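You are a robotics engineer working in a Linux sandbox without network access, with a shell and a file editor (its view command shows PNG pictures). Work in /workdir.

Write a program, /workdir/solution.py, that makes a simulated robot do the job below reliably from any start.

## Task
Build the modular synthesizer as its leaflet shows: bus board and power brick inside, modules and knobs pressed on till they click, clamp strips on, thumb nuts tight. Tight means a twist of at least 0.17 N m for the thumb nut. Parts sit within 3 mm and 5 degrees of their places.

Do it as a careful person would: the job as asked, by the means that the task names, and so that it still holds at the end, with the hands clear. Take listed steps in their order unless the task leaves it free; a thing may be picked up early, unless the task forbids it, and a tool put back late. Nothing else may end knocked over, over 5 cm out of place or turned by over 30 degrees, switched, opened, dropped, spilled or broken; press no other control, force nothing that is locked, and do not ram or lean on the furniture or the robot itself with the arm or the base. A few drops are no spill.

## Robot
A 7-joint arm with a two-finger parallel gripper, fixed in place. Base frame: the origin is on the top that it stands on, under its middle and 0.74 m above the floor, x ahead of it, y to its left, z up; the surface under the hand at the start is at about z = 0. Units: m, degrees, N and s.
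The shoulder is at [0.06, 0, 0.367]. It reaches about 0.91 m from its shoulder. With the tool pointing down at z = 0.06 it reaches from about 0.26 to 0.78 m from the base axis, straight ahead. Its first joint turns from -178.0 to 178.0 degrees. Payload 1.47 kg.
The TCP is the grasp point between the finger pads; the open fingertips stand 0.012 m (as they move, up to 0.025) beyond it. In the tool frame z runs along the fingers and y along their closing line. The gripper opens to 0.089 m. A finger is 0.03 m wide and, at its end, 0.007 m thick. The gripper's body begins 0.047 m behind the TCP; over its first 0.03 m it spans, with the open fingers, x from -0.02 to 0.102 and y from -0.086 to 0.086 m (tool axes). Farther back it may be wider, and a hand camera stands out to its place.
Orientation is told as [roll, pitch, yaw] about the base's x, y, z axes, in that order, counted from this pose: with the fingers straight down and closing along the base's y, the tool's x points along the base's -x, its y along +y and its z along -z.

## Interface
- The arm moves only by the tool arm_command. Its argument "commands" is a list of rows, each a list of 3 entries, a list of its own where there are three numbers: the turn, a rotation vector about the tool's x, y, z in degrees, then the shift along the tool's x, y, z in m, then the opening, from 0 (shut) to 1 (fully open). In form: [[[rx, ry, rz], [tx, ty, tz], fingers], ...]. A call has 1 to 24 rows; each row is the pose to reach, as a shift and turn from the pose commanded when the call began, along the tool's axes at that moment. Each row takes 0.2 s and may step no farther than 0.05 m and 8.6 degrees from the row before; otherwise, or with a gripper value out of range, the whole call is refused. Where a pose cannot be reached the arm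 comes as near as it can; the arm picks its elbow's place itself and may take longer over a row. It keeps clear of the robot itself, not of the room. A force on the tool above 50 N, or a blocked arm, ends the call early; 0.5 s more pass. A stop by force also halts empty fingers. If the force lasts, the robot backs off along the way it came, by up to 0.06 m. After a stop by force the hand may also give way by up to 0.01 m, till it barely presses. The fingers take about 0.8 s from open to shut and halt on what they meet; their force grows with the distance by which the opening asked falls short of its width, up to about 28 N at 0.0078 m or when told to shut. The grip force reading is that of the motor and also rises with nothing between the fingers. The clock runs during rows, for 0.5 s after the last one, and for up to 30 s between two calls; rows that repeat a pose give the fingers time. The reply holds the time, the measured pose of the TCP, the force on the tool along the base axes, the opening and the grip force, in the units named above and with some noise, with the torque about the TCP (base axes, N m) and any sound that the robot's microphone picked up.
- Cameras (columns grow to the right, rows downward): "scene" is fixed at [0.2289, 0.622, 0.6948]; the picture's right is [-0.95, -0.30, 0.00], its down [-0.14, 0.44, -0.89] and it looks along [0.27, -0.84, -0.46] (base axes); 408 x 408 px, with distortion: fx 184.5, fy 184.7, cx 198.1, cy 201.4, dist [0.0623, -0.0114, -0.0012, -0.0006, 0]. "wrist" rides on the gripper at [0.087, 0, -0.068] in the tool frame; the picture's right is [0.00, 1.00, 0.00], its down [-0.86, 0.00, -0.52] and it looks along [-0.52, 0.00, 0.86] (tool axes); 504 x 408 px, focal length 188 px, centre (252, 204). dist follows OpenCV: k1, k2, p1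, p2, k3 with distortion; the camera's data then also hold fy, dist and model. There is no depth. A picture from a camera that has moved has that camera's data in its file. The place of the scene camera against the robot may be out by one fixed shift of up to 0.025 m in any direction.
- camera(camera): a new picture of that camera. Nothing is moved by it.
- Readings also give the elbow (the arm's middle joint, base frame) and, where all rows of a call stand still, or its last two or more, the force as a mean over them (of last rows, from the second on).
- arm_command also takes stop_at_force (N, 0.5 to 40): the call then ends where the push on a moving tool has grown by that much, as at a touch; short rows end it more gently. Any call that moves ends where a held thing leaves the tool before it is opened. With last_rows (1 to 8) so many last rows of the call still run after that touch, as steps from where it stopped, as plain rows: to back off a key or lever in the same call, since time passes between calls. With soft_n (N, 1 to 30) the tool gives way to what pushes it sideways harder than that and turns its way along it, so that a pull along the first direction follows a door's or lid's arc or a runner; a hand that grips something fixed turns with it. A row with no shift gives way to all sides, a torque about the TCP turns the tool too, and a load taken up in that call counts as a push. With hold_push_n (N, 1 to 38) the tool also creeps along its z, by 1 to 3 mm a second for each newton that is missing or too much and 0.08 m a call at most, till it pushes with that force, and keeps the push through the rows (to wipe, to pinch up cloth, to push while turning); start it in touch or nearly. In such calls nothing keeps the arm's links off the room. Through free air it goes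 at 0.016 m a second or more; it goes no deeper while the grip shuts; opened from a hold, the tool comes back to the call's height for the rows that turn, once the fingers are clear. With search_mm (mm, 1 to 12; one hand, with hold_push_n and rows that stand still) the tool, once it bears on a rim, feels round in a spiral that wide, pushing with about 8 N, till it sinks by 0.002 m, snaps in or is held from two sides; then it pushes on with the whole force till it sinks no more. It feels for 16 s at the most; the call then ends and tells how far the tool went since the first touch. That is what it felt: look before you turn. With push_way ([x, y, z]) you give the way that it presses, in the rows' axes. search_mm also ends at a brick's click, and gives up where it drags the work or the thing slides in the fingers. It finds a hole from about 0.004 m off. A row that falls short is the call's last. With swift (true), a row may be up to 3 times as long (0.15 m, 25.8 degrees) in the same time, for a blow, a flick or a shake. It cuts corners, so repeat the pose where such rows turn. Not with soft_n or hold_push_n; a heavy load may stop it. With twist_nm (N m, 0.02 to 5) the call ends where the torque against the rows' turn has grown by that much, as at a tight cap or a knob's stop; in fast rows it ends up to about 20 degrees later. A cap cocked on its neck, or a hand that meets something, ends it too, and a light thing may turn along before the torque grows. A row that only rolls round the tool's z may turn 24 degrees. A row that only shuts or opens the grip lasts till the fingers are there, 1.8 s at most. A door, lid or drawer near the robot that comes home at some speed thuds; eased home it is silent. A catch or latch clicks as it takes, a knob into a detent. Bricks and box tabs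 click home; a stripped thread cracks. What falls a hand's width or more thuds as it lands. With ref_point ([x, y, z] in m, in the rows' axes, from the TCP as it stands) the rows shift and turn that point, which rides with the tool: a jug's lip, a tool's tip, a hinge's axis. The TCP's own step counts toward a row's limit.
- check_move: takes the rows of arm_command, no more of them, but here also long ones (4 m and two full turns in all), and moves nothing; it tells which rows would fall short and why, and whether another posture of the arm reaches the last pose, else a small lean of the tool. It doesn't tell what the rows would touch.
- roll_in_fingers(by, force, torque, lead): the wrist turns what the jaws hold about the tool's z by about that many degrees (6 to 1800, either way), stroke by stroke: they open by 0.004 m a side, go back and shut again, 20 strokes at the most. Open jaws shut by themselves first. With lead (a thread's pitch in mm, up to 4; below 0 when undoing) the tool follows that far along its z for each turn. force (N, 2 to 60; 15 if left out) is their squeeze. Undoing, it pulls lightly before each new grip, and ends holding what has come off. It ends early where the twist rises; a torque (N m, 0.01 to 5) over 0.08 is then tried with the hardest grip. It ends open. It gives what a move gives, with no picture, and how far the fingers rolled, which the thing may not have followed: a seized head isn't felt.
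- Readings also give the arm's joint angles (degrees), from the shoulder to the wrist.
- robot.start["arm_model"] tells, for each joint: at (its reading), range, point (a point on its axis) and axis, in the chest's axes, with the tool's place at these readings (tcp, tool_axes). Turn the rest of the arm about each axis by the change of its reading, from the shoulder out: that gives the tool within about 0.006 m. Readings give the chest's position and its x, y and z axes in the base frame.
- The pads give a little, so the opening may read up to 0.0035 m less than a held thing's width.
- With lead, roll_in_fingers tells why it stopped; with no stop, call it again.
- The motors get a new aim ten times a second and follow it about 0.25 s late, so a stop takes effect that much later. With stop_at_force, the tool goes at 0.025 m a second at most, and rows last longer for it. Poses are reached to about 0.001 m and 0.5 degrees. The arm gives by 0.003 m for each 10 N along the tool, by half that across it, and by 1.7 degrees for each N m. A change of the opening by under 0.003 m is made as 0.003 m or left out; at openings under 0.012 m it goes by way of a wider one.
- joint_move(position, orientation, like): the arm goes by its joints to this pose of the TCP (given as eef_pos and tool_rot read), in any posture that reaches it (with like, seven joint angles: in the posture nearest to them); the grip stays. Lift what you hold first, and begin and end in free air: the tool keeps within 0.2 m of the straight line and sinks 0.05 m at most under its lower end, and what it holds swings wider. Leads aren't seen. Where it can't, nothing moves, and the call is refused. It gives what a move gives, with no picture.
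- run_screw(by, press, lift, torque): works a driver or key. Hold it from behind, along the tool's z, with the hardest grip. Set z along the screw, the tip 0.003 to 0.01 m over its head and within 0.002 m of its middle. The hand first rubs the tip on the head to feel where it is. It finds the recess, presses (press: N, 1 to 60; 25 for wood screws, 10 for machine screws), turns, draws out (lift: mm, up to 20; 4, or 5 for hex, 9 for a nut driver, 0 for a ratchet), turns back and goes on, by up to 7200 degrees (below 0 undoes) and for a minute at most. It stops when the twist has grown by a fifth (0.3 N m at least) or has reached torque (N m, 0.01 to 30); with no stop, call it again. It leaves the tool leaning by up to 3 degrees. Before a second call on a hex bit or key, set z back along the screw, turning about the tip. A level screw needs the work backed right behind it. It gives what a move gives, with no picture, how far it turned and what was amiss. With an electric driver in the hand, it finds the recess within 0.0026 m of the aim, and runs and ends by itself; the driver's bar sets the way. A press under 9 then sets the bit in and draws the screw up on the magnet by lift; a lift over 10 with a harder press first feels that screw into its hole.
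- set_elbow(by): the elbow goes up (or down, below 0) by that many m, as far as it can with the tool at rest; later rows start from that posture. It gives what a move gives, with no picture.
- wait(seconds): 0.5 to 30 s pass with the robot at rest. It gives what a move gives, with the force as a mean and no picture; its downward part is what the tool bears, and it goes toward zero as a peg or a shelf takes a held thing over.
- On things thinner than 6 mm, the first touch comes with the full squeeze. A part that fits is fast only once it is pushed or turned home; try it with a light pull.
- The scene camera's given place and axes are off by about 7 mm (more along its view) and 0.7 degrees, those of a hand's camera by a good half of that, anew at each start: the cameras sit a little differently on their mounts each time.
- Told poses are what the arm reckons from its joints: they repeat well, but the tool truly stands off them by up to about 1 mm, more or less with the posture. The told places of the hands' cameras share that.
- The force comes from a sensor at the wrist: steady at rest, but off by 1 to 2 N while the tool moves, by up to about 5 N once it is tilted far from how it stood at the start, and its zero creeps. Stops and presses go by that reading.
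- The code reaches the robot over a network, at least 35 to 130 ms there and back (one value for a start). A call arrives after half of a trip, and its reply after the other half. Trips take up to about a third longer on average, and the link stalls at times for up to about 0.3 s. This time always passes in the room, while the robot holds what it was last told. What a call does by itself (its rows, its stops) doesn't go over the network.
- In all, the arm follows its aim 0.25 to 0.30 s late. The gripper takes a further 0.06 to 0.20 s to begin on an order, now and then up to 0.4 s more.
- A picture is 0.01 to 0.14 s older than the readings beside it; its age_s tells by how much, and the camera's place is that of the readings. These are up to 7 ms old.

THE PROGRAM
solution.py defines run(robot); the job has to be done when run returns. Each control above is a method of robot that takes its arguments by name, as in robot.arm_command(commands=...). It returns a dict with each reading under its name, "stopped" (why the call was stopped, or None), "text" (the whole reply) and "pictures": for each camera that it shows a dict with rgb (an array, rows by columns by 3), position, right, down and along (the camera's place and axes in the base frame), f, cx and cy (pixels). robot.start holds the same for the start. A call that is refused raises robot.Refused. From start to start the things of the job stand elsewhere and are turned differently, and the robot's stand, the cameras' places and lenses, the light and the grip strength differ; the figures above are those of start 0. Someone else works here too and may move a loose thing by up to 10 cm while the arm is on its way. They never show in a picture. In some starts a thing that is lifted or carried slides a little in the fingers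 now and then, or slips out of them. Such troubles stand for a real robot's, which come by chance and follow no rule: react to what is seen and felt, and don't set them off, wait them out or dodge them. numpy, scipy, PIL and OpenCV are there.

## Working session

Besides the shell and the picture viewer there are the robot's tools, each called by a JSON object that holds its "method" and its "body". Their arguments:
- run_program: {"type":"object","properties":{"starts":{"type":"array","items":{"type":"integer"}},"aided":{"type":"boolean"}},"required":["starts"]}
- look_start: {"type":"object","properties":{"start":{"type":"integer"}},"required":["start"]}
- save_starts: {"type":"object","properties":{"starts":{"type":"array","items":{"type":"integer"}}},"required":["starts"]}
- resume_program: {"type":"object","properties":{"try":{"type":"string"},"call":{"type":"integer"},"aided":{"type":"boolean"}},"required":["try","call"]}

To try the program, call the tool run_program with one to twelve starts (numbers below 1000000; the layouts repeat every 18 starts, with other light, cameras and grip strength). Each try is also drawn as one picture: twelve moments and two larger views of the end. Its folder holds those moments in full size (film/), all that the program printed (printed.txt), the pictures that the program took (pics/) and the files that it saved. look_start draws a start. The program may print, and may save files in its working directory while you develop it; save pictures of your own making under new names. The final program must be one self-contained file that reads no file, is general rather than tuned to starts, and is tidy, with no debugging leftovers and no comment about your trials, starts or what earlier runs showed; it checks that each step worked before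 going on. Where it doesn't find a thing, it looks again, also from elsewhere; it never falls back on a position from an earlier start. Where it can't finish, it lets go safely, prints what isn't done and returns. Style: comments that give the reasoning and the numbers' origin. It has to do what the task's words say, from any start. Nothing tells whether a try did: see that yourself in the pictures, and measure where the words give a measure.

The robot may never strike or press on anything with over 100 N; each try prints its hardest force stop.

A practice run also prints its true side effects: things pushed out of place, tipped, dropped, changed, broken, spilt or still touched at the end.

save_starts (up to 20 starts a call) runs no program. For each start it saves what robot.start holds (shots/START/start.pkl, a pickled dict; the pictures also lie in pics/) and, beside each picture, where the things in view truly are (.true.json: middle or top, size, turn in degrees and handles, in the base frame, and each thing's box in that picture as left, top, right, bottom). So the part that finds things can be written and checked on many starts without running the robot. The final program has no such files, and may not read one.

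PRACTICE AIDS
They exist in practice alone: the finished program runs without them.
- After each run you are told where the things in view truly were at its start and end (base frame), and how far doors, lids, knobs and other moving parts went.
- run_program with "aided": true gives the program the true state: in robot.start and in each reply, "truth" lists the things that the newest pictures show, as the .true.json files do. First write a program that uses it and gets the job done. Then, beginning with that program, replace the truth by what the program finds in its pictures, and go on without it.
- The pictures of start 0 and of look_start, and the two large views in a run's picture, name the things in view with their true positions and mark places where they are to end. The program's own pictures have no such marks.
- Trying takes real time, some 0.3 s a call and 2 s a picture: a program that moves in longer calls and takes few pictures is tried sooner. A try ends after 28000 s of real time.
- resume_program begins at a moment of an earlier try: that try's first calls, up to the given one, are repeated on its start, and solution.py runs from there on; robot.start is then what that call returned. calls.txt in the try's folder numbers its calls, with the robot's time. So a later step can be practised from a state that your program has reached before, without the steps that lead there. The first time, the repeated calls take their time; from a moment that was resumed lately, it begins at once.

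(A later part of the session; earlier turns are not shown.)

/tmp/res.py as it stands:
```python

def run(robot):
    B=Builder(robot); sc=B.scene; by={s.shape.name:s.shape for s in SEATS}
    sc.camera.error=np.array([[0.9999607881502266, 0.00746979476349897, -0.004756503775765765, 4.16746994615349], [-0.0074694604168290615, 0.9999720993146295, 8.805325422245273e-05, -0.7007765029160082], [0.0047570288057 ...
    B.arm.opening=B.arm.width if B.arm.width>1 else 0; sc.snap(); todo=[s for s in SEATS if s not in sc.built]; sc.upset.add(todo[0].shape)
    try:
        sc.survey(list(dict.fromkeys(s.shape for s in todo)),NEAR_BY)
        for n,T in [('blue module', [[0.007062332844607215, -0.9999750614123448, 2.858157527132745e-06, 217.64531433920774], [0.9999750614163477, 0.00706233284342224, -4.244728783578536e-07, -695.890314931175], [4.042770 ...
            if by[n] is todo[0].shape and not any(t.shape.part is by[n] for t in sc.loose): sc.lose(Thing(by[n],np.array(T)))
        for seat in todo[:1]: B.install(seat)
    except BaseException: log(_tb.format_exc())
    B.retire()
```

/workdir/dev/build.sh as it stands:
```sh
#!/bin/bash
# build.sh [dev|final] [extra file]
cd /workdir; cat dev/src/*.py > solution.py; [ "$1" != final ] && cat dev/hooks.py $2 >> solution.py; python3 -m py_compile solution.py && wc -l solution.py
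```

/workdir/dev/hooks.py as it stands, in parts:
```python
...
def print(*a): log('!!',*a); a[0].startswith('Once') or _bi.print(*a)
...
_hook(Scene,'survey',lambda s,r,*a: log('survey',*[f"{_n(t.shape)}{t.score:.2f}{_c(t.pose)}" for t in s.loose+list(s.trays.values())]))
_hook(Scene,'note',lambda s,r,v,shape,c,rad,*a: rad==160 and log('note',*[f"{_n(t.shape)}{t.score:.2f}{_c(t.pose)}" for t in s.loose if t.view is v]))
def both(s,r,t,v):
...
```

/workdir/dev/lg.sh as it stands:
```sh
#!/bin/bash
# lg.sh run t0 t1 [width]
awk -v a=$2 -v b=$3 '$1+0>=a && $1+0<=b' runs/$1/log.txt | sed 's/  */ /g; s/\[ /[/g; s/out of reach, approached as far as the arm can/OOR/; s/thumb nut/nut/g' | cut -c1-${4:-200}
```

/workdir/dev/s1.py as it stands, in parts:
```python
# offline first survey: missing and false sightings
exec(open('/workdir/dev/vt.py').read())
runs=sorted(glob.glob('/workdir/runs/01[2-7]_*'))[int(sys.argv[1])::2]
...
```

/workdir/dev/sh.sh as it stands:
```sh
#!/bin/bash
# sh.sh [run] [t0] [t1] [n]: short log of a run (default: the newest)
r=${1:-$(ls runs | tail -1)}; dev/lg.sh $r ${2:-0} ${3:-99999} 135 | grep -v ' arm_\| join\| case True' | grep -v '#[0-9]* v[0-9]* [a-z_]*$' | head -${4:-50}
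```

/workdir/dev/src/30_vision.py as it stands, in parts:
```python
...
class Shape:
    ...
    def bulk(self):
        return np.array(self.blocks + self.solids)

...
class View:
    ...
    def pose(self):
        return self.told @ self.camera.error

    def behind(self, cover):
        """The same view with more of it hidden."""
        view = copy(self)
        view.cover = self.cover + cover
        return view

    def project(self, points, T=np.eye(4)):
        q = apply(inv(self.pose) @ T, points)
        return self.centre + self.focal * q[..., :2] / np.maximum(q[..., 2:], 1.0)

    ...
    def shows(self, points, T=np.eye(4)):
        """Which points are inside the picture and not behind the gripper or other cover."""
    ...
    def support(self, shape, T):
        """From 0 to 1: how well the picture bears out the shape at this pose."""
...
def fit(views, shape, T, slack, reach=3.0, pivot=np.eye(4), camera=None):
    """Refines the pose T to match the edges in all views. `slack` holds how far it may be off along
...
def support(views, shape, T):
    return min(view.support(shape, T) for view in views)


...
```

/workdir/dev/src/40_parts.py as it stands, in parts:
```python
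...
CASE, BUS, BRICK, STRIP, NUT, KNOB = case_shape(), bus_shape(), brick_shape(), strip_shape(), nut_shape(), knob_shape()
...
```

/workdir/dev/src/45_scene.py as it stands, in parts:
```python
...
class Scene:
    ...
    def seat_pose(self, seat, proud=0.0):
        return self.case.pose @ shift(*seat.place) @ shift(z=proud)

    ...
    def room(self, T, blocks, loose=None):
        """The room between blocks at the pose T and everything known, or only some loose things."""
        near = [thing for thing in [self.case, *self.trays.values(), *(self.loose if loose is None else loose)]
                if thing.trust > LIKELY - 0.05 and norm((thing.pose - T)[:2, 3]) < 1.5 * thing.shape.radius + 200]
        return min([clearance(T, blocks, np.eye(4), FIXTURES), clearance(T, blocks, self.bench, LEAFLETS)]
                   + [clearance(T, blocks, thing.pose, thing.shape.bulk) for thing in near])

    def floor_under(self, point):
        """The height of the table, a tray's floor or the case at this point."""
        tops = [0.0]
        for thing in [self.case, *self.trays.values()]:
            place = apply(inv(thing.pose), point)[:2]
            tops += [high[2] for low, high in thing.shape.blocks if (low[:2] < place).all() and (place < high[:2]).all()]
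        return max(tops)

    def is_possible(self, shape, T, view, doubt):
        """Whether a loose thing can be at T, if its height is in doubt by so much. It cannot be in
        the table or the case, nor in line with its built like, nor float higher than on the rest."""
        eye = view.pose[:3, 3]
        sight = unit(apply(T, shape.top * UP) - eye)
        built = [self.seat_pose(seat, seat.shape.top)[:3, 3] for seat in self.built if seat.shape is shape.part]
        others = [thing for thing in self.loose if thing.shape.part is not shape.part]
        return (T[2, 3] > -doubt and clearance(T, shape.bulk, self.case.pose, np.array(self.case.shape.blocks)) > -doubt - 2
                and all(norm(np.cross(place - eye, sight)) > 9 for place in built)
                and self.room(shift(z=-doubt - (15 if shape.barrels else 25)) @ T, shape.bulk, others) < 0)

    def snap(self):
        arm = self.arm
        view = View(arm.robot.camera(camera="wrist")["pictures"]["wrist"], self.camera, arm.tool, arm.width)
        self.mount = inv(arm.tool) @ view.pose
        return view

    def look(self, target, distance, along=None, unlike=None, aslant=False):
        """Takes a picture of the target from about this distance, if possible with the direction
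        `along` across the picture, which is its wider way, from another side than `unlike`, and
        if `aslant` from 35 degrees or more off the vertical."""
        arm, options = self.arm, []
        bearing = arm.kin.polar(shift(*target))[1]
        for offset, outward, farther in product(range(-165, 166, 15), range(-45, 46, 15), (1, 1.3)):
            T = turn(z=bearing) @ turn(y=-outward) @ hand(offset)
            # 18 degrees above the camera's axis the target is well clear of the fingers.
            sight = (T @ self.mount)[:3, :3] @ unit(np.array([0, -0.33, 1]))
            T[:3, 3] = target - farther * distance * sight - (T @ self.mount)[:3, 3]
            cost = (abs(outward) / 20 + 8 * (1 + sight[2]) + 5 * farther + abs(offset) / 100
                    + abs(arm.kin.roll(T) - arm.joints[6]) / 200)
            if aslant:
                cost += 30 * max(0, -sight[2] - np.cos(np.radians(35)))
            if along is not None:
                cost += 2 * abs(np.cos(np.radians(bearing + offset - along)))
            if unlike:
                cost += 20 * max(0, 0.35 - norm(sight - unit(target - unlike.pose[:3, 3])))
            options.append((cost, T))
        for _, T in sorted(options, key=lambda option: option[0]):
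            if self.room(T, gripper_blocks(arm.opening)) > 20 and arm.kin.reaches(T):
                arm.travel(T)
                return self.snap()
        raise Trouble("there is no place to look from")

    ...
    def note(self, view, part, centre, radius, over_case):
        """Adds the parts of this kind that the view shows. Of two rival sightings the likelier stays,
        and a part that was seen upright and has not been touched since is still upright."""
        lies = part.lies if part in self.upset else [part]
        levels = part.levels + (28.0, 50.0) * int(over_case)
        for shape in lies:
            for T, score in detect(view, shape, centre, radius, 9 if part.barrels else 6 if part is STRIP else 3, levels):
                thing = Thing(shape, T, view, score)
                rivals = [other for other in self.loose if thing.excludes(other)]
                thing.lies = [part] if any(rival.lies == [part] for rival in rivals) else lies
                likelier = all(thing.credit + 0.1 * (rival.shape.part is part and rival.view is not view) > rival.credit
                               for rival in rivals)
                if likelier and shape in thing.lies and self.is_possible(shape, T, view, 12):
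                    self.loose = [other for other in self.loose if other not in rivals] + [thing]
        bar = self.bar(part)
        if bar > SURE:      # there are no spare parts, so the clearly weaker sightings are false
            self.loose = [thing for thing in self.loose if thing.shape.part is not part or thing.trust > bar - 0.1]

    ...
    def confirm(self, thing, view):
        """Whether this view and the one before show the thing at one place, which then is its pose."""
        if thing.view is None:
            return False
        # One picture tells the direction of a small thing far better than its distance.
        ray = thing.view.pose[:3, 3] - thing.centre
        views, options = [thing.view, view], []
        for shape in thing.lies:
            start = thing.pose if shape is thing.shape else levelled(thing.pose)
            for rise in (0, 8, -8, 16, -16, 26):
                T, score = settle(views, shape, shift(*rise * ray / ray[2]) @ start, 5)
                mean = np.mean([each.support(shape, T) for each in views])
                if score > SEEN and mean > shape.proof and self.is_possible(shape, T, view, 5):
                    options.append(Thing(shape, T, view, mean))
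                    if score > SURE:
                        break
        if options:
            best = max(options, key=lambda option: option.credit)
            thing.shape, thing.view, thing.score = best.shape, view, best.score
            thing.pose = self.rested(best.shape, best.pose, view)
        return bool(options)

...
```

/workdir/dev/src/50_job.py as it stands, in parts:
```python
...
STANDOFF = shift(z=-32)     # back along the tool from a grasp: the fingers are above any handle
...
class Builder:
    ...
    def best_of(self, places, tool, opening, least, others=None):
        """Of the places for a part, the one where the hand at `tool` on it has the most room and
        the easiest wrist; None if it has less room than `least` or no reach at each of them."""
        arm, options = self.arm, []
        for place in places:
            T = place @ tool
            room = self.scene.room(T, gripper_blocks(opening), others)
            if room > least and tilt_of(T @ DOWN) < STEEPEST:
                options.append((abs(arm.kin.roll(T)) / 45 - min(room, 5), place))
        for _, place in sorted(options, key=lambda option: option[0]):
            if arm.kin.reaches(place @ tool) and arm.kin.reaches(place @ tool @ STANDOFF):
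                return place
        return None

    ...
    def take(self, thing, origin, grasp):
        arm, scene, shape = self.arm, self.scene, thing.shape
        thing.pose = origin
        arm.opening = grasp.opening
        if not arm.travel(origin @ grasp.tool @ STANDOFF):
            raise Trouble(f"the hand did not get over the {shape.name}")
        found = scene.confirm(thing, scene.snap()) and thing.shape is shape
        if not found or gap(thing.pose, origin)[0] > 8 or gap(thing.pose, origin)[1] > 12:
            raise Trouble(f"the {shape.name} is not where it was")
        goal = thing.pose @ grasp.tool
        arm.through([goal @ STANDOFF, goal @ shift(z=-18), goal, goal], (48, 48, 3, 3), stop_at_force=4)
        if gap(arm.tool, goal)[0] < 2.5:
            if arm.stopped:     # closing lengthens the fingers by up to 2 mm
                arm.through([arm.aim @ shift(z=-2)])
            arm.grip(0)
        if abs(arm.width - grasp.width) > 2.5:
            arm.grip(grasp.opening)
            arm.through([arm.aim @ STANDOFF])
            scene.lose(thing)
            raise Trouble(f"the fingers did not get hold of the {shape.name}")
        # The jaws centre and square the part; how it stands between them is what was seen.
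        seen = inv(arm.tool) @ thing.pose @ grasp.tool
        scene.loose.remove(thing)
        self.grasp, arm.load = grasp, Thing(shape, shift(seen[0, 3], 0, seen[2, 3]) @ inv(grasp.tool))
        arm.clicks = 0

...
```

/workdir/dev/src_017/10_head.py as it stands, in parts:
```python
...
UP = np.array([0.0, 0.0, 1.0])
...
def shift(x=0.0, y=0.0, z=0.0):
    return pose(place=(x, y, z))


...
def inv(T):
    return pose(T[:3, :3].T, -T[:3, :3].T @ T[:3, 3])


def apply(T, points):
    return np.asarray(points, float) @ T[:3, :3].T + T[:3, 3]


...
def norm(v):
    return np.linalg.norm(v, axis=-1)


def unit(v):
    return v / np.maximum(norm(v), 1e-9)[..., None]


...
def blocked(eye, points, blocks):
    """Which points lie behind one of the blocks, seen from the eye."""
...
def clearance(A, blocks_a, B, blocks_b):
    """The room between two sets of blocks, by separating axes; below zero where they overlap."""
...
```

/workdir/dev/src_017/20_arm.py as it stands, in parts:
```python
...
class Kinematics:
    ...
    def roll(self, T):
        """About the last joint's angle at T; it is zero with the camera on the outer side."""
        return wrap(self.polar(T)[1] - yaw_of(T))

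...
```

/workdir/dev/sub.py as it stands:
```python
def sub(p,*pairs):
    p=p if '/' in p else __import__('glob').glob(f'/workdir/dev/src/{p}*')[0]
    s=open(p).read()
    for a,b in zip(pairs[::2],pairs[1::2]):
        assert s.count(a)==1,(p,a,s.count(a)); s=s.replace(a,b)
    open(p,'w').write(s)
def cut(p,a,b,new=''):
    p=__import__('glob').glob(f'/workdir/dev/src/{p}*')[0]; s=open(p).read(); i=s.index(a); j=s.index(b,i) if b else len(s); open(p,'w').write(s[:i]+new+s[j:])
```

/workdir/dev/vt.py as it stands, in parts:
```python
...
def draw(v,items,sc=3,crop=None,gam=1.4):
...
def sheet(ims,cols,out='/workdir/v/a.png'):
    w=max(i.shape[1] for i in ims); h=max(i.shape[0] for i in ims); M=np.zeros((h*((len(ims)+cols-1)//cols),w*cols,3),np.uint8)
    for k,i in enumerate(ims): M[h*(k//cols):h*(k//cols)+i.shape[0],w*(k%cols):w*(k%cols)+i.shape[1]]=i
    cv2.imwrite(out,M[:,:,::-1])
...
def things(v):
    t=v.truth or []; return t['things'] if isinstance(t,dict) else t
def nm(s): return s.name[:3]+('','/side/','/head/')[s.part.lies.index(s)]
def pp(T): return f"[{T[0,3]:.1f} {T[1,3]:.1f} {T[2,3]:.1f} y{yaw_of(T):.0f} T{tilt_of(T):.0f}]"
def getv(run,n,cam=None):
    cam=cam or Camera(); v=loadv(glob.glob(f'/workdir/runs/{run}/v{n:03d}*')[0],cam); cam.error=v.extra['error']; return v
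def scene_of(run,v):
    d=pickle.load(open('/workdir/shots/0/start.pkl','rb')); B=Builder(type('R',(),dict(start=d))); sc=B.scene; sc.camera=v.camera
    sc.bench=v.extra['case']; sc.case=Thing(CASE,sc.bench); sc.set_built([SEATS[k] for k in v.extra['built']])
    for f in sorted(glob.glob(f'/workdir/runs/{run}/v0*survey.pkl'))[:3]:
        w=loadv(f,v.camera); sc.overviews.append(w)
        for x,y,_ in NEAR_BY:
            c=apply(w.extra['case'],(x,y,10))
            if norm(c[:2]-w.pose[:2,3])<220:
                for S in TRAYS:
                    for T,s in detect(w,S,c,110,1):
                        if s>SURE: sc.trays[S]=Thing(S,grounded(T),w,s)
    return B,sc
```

```bash
cd /workdir; cat > dev/d4.py <<'E'
# d4.py run x y z n... crops round a base-frame place
exec(open('/workdir/dev/vt.py').read())
run=sys.argv[1].replace('_','_start'); p=np.array(sys.argv[2:5],float); ims=[]
for n in map(int,sys.argv[5:]):
    v=getv(run,n); d=norm(p-v.pose[:3,3]); u=v.project(p)
    if not v.shows(p[None])[0]: continue
    print(n,v.tag,round(d),[(t['tilt'],t['centre']) for t in things(v) if 'centre' in t and norm(np.array(t['centre'])*1000-p)<15],end='; ')
    im=cv2.resize((255*(v.image/255)**(1/1.4)).astype(np.uint8),None,fx=d/40,fy=d/40,interpolation=cv2.INTER_CUBIC)
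    ims.append(cv2.getRectSubPix(im,(300,300),tuple(map(float,u*d/40))))
sheet(ims[:15],5)
E
python3 dev/d4.py 024_75 384 -36 7 63 64 65 66 67 86 87 88 89 90 91 92 93 94 95 96 97 98 99 100; dev/lg.sh 024_start75 658 1060 175 | grep -E 'survey [a-z]|!!|True' | grep -v case | cut -c1-175 | head -20
```

```text
63 locate 245 [(0, [0.384, -0.036, 0.007])]; 64 locate 155 [(0, [0.384, -0.036, 0.007])]; 65 take 147 [(0, [0.384, -0.036, 0.007])]; 66 locate 152 [(0, [0.384, -0.036, 0.007])]; 87 survey 424 [(0, [0.384, -0.036, 0.007])]; 88 survey 304 [(0, [0.384, -0.036, 0.007])]; 89 survey 339 [(0, [0.384, -0.036, 0.007])]; 91 survey 357 [(0, [0.384, -0.036, 0.007])]; 94 survey 404 [(0, [0.384, -0.036, 0.007])]; 96 survey 218 [(0, [0.384, -0.036, 0.007])]; 99 survey 213 [(0, [0.384, -0.036, 0.007])];  721.6 survey kno0.99[309.3 -24.6 3.0 y-134.3] kno0.99[258.8 -26.0 2.8 y-134.3] kno0.99[361.2 -78.6 3.2 y-134.3] kno0.98[208.5 -27.5 2.9 y-134.3] kno0.98[310.9 -80.1 3.0 y-134
 808.3 survey kno0.99[309.3 -24.6 3.0 y-134.3] kno0.99[258.8 -26.0 2.8 y-134.3] kno0.99[361.2 -78.6 3.2 y-134.3] kno0.98[208.5 -27.5 2.9 y-134.3] kno0.98[310.9 -80.1 3.0 y-134
 866.1 confirm thu True 114 [0.64, 0.51] [2.2 -37.5 52.3 y-170.5 T37.5] moved [4.1 37.4]
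 887.6 lowered True off [0.2 0.15 -10.2 ]
 956.7 survey kno0.99[309.3 -24.6 3.0 y-134.3] kno0.99[258.8 -26.0 2.8 y-134.3] kno0.99[361.2 -78.6 3.2 y-134.3] kno0.98[208.5 -27.5 2.9 y-134.3] kno0.98[310.9 -80.1 3.0 y-134
1045.8 survey kno0.99[309.3 -24.6 3.0 y-134.3] kno0.99[258.8 -26.0 2.8 y-134.3] kno0.99[361.2 -78.6 3.2 y-134.3] kno0.98[208.5 -27.5 2.9 y-134.3] kno0.98[310.9 -80.1 3.0 y-134
1058.5 !! FAILED nut time
```

View /workdir/v/a.png

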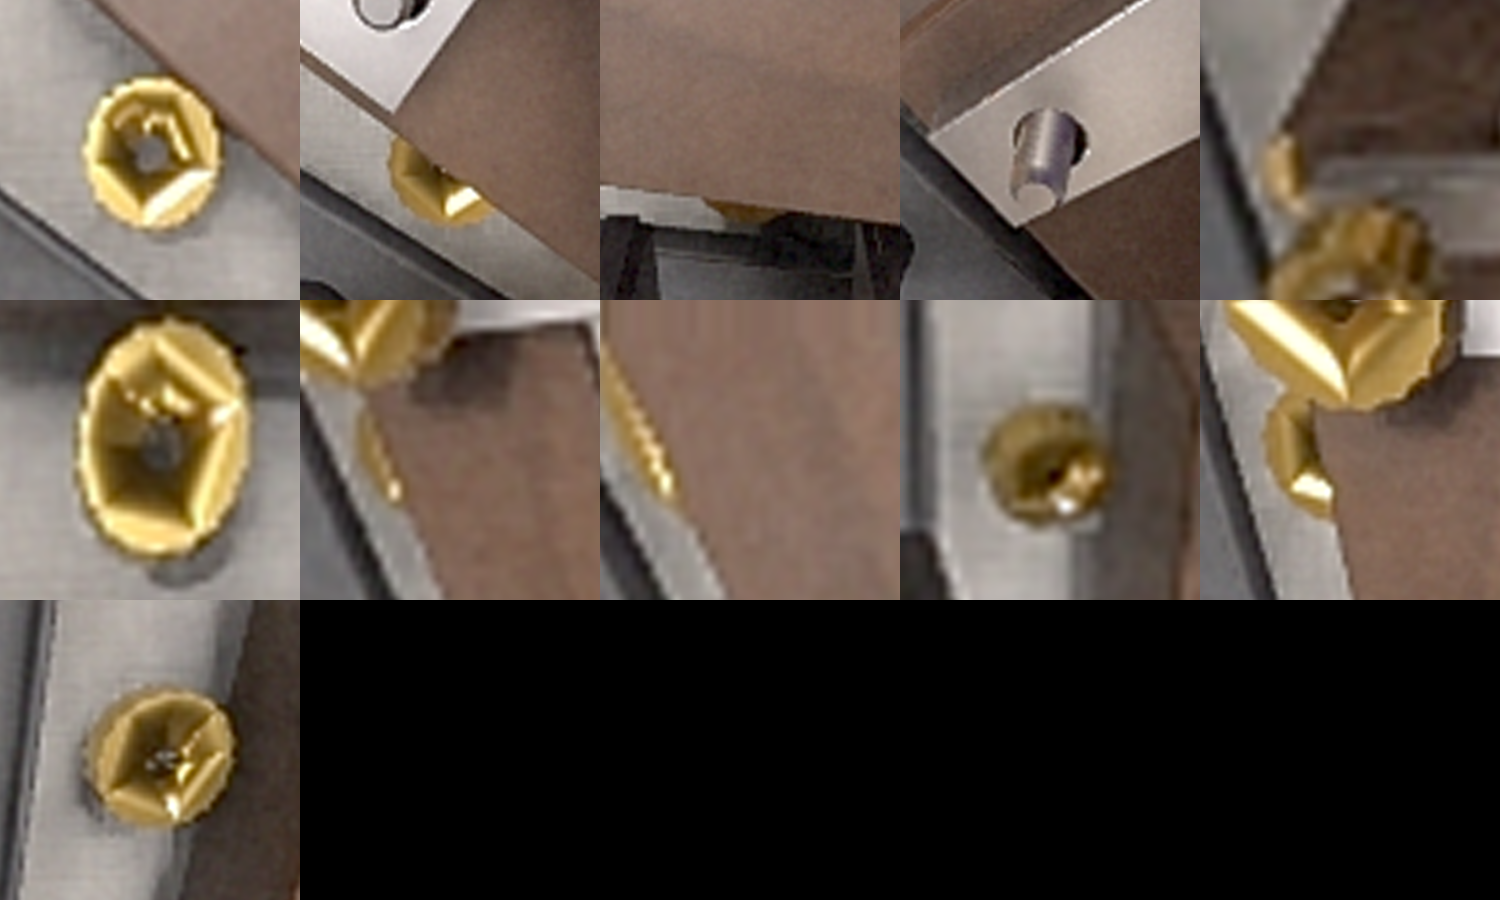

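```bash
cd /workdir; cat > /tmp/e8.py <<'E'
exec(open('/workdir/dev/sub.py').read())
cut('45','    def is_possible(self','    def snap(self)','''    def is_possible(self, shape, T, view, doubt):
        """Whether a loose thing can be at T, if its height is in doubt by so much. It cannot be in
        the table or the case, nor in line with its built like, nor float higher than on the rest."""
        underside = apply(T, np.array(list(product((-0.6, 0, 0.6), (-0.6, 0, 0.6), (0,)))) * shape.bulk.max((0, 1)))
        eye = view.pose[:3, 3]
        sight = unit(apply(T, shape.top * UP) - eye)
        built = [self.seat_pose(seat, seat.shape.top)[:3, 3] for seat in self.built if seat.shape is shape.part]
        others = [thing for thing in self.loose if thing.shape.part is not shape.part]
        return (all(spot[2] > self.floor_under(spot) - doubt for spot in underside)
                and clearance(T, shape.bulk, self.case.pose, np.array(self.case.shape.blocks)) > -doubt - 2
                and all(norm(np.cross(place - eye, sight)) > 9 for place in built)
                and self.room(shift(z=-doubt - (15 if shape.barrels else 25)) @ T, shape.bulk, others) < 0)

    def screen(self):
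        """The case as cover in a view; a little smaller, lest it hide the foot of what stands on it."""
        return self.case.pose, [block + [[1, 1, 0], [-1, -1, -3]] for block in self.case.shape.blocks]

    def hidden(self, target, tool):
        """The share of the 20 mm round a target that the case hides from the camera at this pose."""
        frame, blocks = self.screen()
        spots = target + 10 * np.array([(0, 0, 0), (1, 0, 0), (-1, 0, 0), (0, 1, 0), (0, -1, 0)])
        return blocked((inv(frame) @ tool @ self.mount)[:3, 3], apply(inv(frame), spots), blocks).mean()

''')
sub('45','''                    + abs(arm.kin.roll(T) - arm.joints[6]) / 200)
''','''                    + abs(arm.kin.roll(T) - arm.joints[6]) / 200 + 20 * self.hidden(target - 8 * UP, T) * aslant)
''',
'''        levels = part.levels + (28.0, 50.0) * int(over_case)
''','''        levels = part.levels + ((52.0,) if part.barrels else (28.0, 50.0)) * int(over_case)
        view = view.behind([self.screen()])
''',
'''        views, options = [thing.view, view], []
''','''        view = view.behind([self.screen()])
        views, options = [thing.view, view], []
''')
sub('45','''20 * self.hidden(target - 8 * UP, T) * aslant)''','''20 * self.hidden(target, T))''')
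sub('50','''                options.append((abs(arm.kin.roll(T)) / 45 - min(room, 5), place))''',
'''                hidden = self.scene.hidden(apply(place, 10 * UP), T @ STANDOFF)
                options.append((abs(arm.kin.roll(T)) / 45 - min(room, 5) + 6 * hidden, place))''',
'''        found = scene.confirm(thing, scene.snap()) and thing.shape is shape
''','''        # Close to the case the camera may be unable to see it once more.
        found = scene.hidden(thing.centre, arm.tool) > 0.3 or scene.confirm(thing, scene.snap()) and thing.shape is shape
''')
sub('/workdir/dev/hooks.py','if t.view is v]))','if t.view and t.view.n==v.n]))')
sub('/workdir/dev/vt.py','sc.camera=v.camera\n','sc.camera=v.camera; sc.mount=inv(v.extra["tool"])@v.pose\n')
E
python3 /tmp/e8.py; cat > /tmp/m8.py <<'E'
exec(open('/workdir/dev/vt.py').read())
run='024_start75'; ims=[]
for n in (63,88,99,96,56,74,76,71):
    v=getv(run,n); B,sc=scene_of(run,v); sc.upset.add(NUT); C=inv(sc.case.pose)
    tr=[np.array(t['centre'])*1000 for t in things(v) if 'nut' in t['name'] and t['centre'][2]<0.065 and abs(apply(C,np.array(t['centre'])*1000)[0])<170]
    for c in tr:
        T=fit([v],NUT,shift(*c)@shift(z=-7),(2,2,.01,.01,.01,.01),3); print(n,'true',apply(C,c),f'{v.support(NUT,T):.2f}',end=' | '); ims.append(draw(v,[(NUT,T)],norm(c-v.pose[:3,3])/30,(300,300)))
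    sc.note(v,NUT,tr[-1],160,True); print(*[f"{nm(t.shape)}{t.score:.2f}{pp(C@t.pose)}" for t in sc.loose if abs((C@t.pose)[0,3])<175])
sheet(ims,5)
E
python3 /tmp/m8.py
```

```text
63 true [152.97 -23.99   6.9 ] 0.60 | 63 true [ 40.74 -27.98  57.23] 0.00 | thu/head/0.73[154.6 -20.2 0.1 y-134 T27]
88 true [152.63 -27.02   7.3 ] 0.64 | thu/side/0.71[158.7 -27.5 2.3 y158 T0]
99 true [152.63 -27.02   7.3 ] 0.66 | thu0.75[152.4 -27.3 3.3 y-134 T0]
96 true [152.63 -27.02   7.3 ] 0.27 | thu0.55[13.3 -20.9 51.4 y-134 T0] thu/side/0.62[-1.4 28.4 52.2 y-14 T0]
56 true [ 40.27 -29.14  56.61] 0.69 | thu0.55[5.8 -16.4 52.2 y-135 T0] thu/side/0.80[41.2 -26.1 51.1 y-122 T0]
74 true [152.45 -27.24   7.35] 0.28 | 74 true [ 40.   -29.59  57.26] 0.65 | thu0.52[10.4 -19.0 51.3 y-134 T0] thu/side/0.78[39.5 -29.6 51.8 y161 T0]
76 true [152.45 -27.24   7.35] 0.00 | 76 true [ 40.   -29.59  57.26] 0.74 | thu0.76[41.2 -28.7 52.1 y-134 T0] thu0.62[3.7 30.3 51.0 y-134 T0] thu/side/0.60[7.5 -22.1 52.3 y-73 T0]
71 true [152.45 -27.24   7.35] 0.06 | 71 true [ 40.02 -31.    57.26] 0.76 | thu0.73[38.5 -31.2 54.0 y-134 T0] thu/side/0.65[9.9 9.8 50.9 y-169 T0]
```

View /workdir/v/a.png

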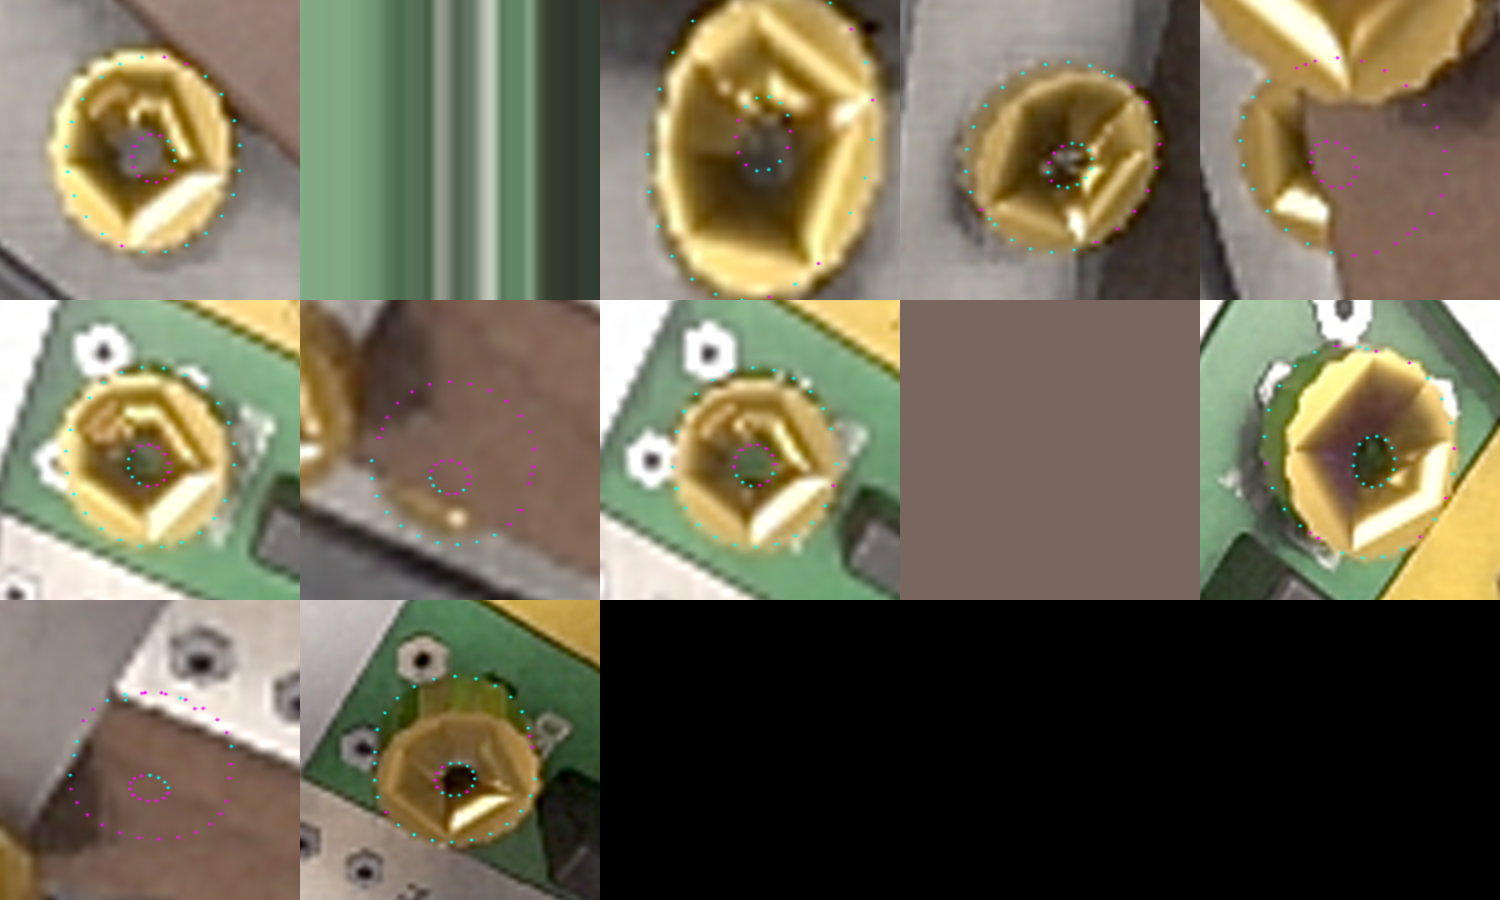

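```bash
cd /workdir; python3 dev/mkres.py 024_75 82; sed -i 's/^def run(robot):/Builder.tighten=lambda s,x: None\ndef run(robot):/' /tmp/res.py; dev/build.sh dev /tmp/res.py
```

```text
024_start75 call 281
1863 solution.py
```

{"method": "resume_program", "body": {"try": "024_start75", "call": 281, "aided": true}}

```text
start 75: the program ran to its end; ended at 2709 s after 782 calls; force stops 0; side effects: none; picture: runs/025_start75/film.png
truly, at the start (base frame, m): synthesizer case middle [0.474, -0.163, 0.034], turned 135.0 degrees; bus board middle [0.64, -0.013, 0.025], turned 132.0 degrees; power brick middle [0.747, -0.216, 0.013], turned 120.0 degrees; clamp strip middle [0.599, -0.05, 0.022], turned 132.0 degrees; clamp strip middle [0.564, -0.082, 0.022], turned 132.0 degrees; red oscillator module middle [0.776, -0.28, 0.026], turned 135.0 degrees; blue filter module middle [0.676, -0.38, 0.026], turned 135.0 degrees; yellow envelope module middle [0.622, -0.327, 0.026], turned 135.0 degrees; white mixer module middle [0.83, -0.334, 0.026], turned 135.0 degrees; green delay module middle [0.73, -0.434, 0.026], turned 135.0 degrees; thumb nut middle [0.308, -0.035, 0.011], turned 136.0 degrees; thumb nut middle [0.272, -0.001, 0.011], turned 136.0 degrees; thumb nut middle [0.236, 0.034, 0.011], turned 136.0 degrees; thumb nut middle [0.2, 0.068, 0.011], turned 136.0 degrees; encoder knob middle [0.384, 0.044, 0.013], turned 136.0 degrees; encoder knob middle [0.348, 0.079, 0.013], turned 136.0 degrees
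truly, at the end (base frame, m): synthesizer case middle [0.472, -0.164, 0.034], turned 134.0 degrees; clamp strip middle [0.432, -0.204, 0.054], turned 135.0 degrees; clamp strip middle [0.513, -0.123, 0.054], turned 135.0 degrees; red oscillator module middle [0.529, -0.222, 0.05], turned 134.0 degrees; blue filter module middle [0.5, -0.193, 0.05], turned 134.0 degrees; yellow envelope module middle [0.472, -0.164, 0.05], turned 134.0 degrees; white mixer module middle [0.415, -0.105, 0.05], turned 134.0 degrees; green delay module middle [0.443, -0.134, 0.05], turned 134.0 degrees; thumb nut middle [0.334, -0.077, 0.007], turned -73.0 degrees; thumb nut middle [0.428, -0.036, 0.071], turned 92.0 degrees; thumb nut middle [0.345, -0.118, 0.071], turned -120.0 degrees; encoder knob middle [0.384, 0.044, 0.013], turned 136.0 degrees; encoder knob middle [0.348, 0.079, 0.013], turned 136.0 degrees; encoder knob middle [0.31, 0.039, 0.013], turned 136.0 degrees; encoder knob middle [0.312, 0.113, 0.013], turned 136.0 degrees; encoder knob middle [0.276, 0.148, 0.013], turned 136.0 degrees
```

```bash
cd /workdir; dev/sh.sh "" 0 9999 40 | sed 's/ moved.*//'
```

```text
 655.8 survey thu/head/0.74[152.2 -25.7 1.0 y-135.7 T15.9] kno0.99[308.9 -24.5 3.0 y-134.3] kno0.99[258.5 -25.9 2.9 y-134.3] kno0.98[20
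 655.8 === install nut [-122. -58. 58.] real 590 cpu 7
 659.8 confirm thu True 4 [0.72, 0.6] [154.6 -31.4 1.9 y-139.7 T39.7]
 659.8 !! Once more: there is no way to take the nut.
 671.3 confirm thu False 5 [0.7, 0.21] [154.6 -31.4 1.9 y-139.7 T39.7]
 671.3 note thu0.51[96.3 -139.5 1.9 y-134.3] thu0.48[151.4 -26.3 1.3 y-136.3 T18.5]
 685.1 confirm thu False 6 [0.51, 0.02] [96.3 -139.5 1.9 y-134.3]
 685.1 note
 737.3 survey kno0.99[308.9 -24.5 3.0 y-134.3] kno0.99[258.5 -25.9 2.9 y-134.3] kno0.98[208.2 -27.5 2.9 y-134.3] kno0.98[361.0 -78.5 3.
 742.6 confirm thu True 11 [0.58, 0.56] [10.4 -23.0 55.8 y-133.0 T20.6]
 742.6 take thu tool on part [-1.4 0.0 30.6 y-0.0 T10.0] open 34 tool [484.0 -149.9 84.9 y-133.2 T17.4]
 750.6 confirm thu False 17 [0.47, 0.13] [10.4 -23.0 55.8 y89.5 T20.6]
 750.6 !! Once more: the nut is not where it was.
 757.0 confirm thu False 17 [0.47, 0.19] [10.4 -23.0 55.8 y89.5 T20.6]
 757.0 note thu0.58[-0.6 -22.7 55.3 y-129.1 T34.2] thu0.53[-44.6 -121.1 -1.7 y-131.5 T15.0] thu0.47[7.0 39.2 60.6 y-133.5 T22.1]
 768.9 confirm thu False 19 [0.53, 0.14] [-44.6 -121.1 -1.7 y-131.5 T15.0]
 768.9 note thu0.49[-20.3 0.0 51.4 y-134.3]
 822.4 survey kno0.99[308.9 -24.5 3.0 y-134.3] kno0.99[258.5 -25.9 2.9 y-134.3] kno0.98[208.2 -27.5 2.9 y-134.3] kno0.98[361.0 -78.5 3.
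 827.8 confirm thu False 20 [0.49, 0.2] [-20.3 0.0 51.4 y-134.3]
 827.8 note thu0.49[-3.0 25.3 53.4 y-134.3] thu0.48[-8.2 -32.8 52.6 y-134.3]
 916.8 survey kno0.99[308.9 -24.5 3.0 y-134.3] kno0.99[258.5 -25.9 2.9 y-134.3] kno0.98[208.2 -27.5 2.9 y-134.3] kno0.98[361.0 -78.5 3.
 921.4 confirm thu True 35 [0.75, 0.64] [153.3 -26.6 0.3 y-134.3]
 921.4 !! Once more: there is no way to take the nut.
 970.9 survey kno0.99[308.9 -24.5 3.0 y-134.3] kno0.99[258.5 -25.9 2.9 y-134.3] kno0.98[208.2 -27.5 2.9 y-134.3] kno0.98[361.0 -78.5 3.
 976.2 confirm thu False 41 [0.51, 0.18] [1.8 25.3 57.7 y-132.6 T20.7]
 976.2 note
1067.5 survey kno0.99[308.9 -24.5 3.0 y-134.3] kno0.99[258.5 -25.9 2.9 y-134.3] kno0.98[208.2 -27.5 2.9 y-134.3] kno0.98[361.0 -78.5 3.
1072.1 confirm thu True 64 [0.7, 0.64] [153.1 -26.8 0.3 y-134.3]
1072.1 !! Once more: there is no way to take the nut.
1121.9 survey kno0.99[308.9 -24.5 3.0 y-134.3] kno0.99[258.5 -25.9 2.9 y-134.3] kno0.98[208.2 -27.5 2.9 y-134.3] kno0.98[361.0 -78.5 3.
1211.9 survey kno0.99[308.9 -24.5 3.0 y-134.3] kno0.99[258.5 -25.9 2.9 y-134.3] kno0.98[208.2 -27.5 2.9 y-134.3] kno0.98[361.0 -78.5 3.
1216.5 confirm thu True 92 [0.58, 0.64] [155.9 -29.0 3.6 y-134.5 T26.2]
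1216.5 !! Once more: there is no way to take the nut.
1268.6 survey kno0.99[308.9 -24.5 3.0 y-134.3] kno0.99[258.5 -25.9 2.9 y-134.3] kno0.98[208.2 -27.5 2.9 y-134.3] kno0.98[361.0 -78.5 3.
1357.8 survey kno0.99[308.9 -24.5 3.0 y-134.3] kno0.99[258.5 -25.9 2.9 y-134.3] kno0.98[208.2 -27.5 2.9 y-134.3] kno0.98[361.0 -78.5 3.
1362.6 confirm thu True 120 [0.81, 0.62] [153.1 -26.9 0.3 y-134.3]
1362.6 !! Once more: there is no way to take the nut.
1368.6 confirm thu False 126 [0.47, 0.17] [-10.3 41.1 50.3 y-134.3]
1368.6 note thu0.60[-5.4 -28.7 58.2 y-133.6 T20.7] thu0.45[-11.0 15.5 53.4 y-134.3]
1377.5 confirm thu False 135 [0.6, 0.21] [-5.4 -28.7 58.2 y-133.6 T20.7]
```

```bash
cd /workdir; ls; wc -l dev/src/*.py; cat dev/build.sh
```

```text
__pycache__
dev
pics
runs
shots
solution.py
start0
v
  122 dev/src/10_head.py
  223 dev/src/20_arm.py
  435 dev/src/30_vision.py
  196 dev/src/40_parts.py
  360 dev/src/45_scene.py
  439 dev/src/50_job.py
 1775 total
#!/bin/bash
# build.sh [dev|final] [extra file]
cd /workdir; cat dev/src/*.py > solution.py; [ "$1" != final ] && cat dev/hooks.py $2 >> solution.py; python3 -m py_compile solution.py && wc -l solution.py
```

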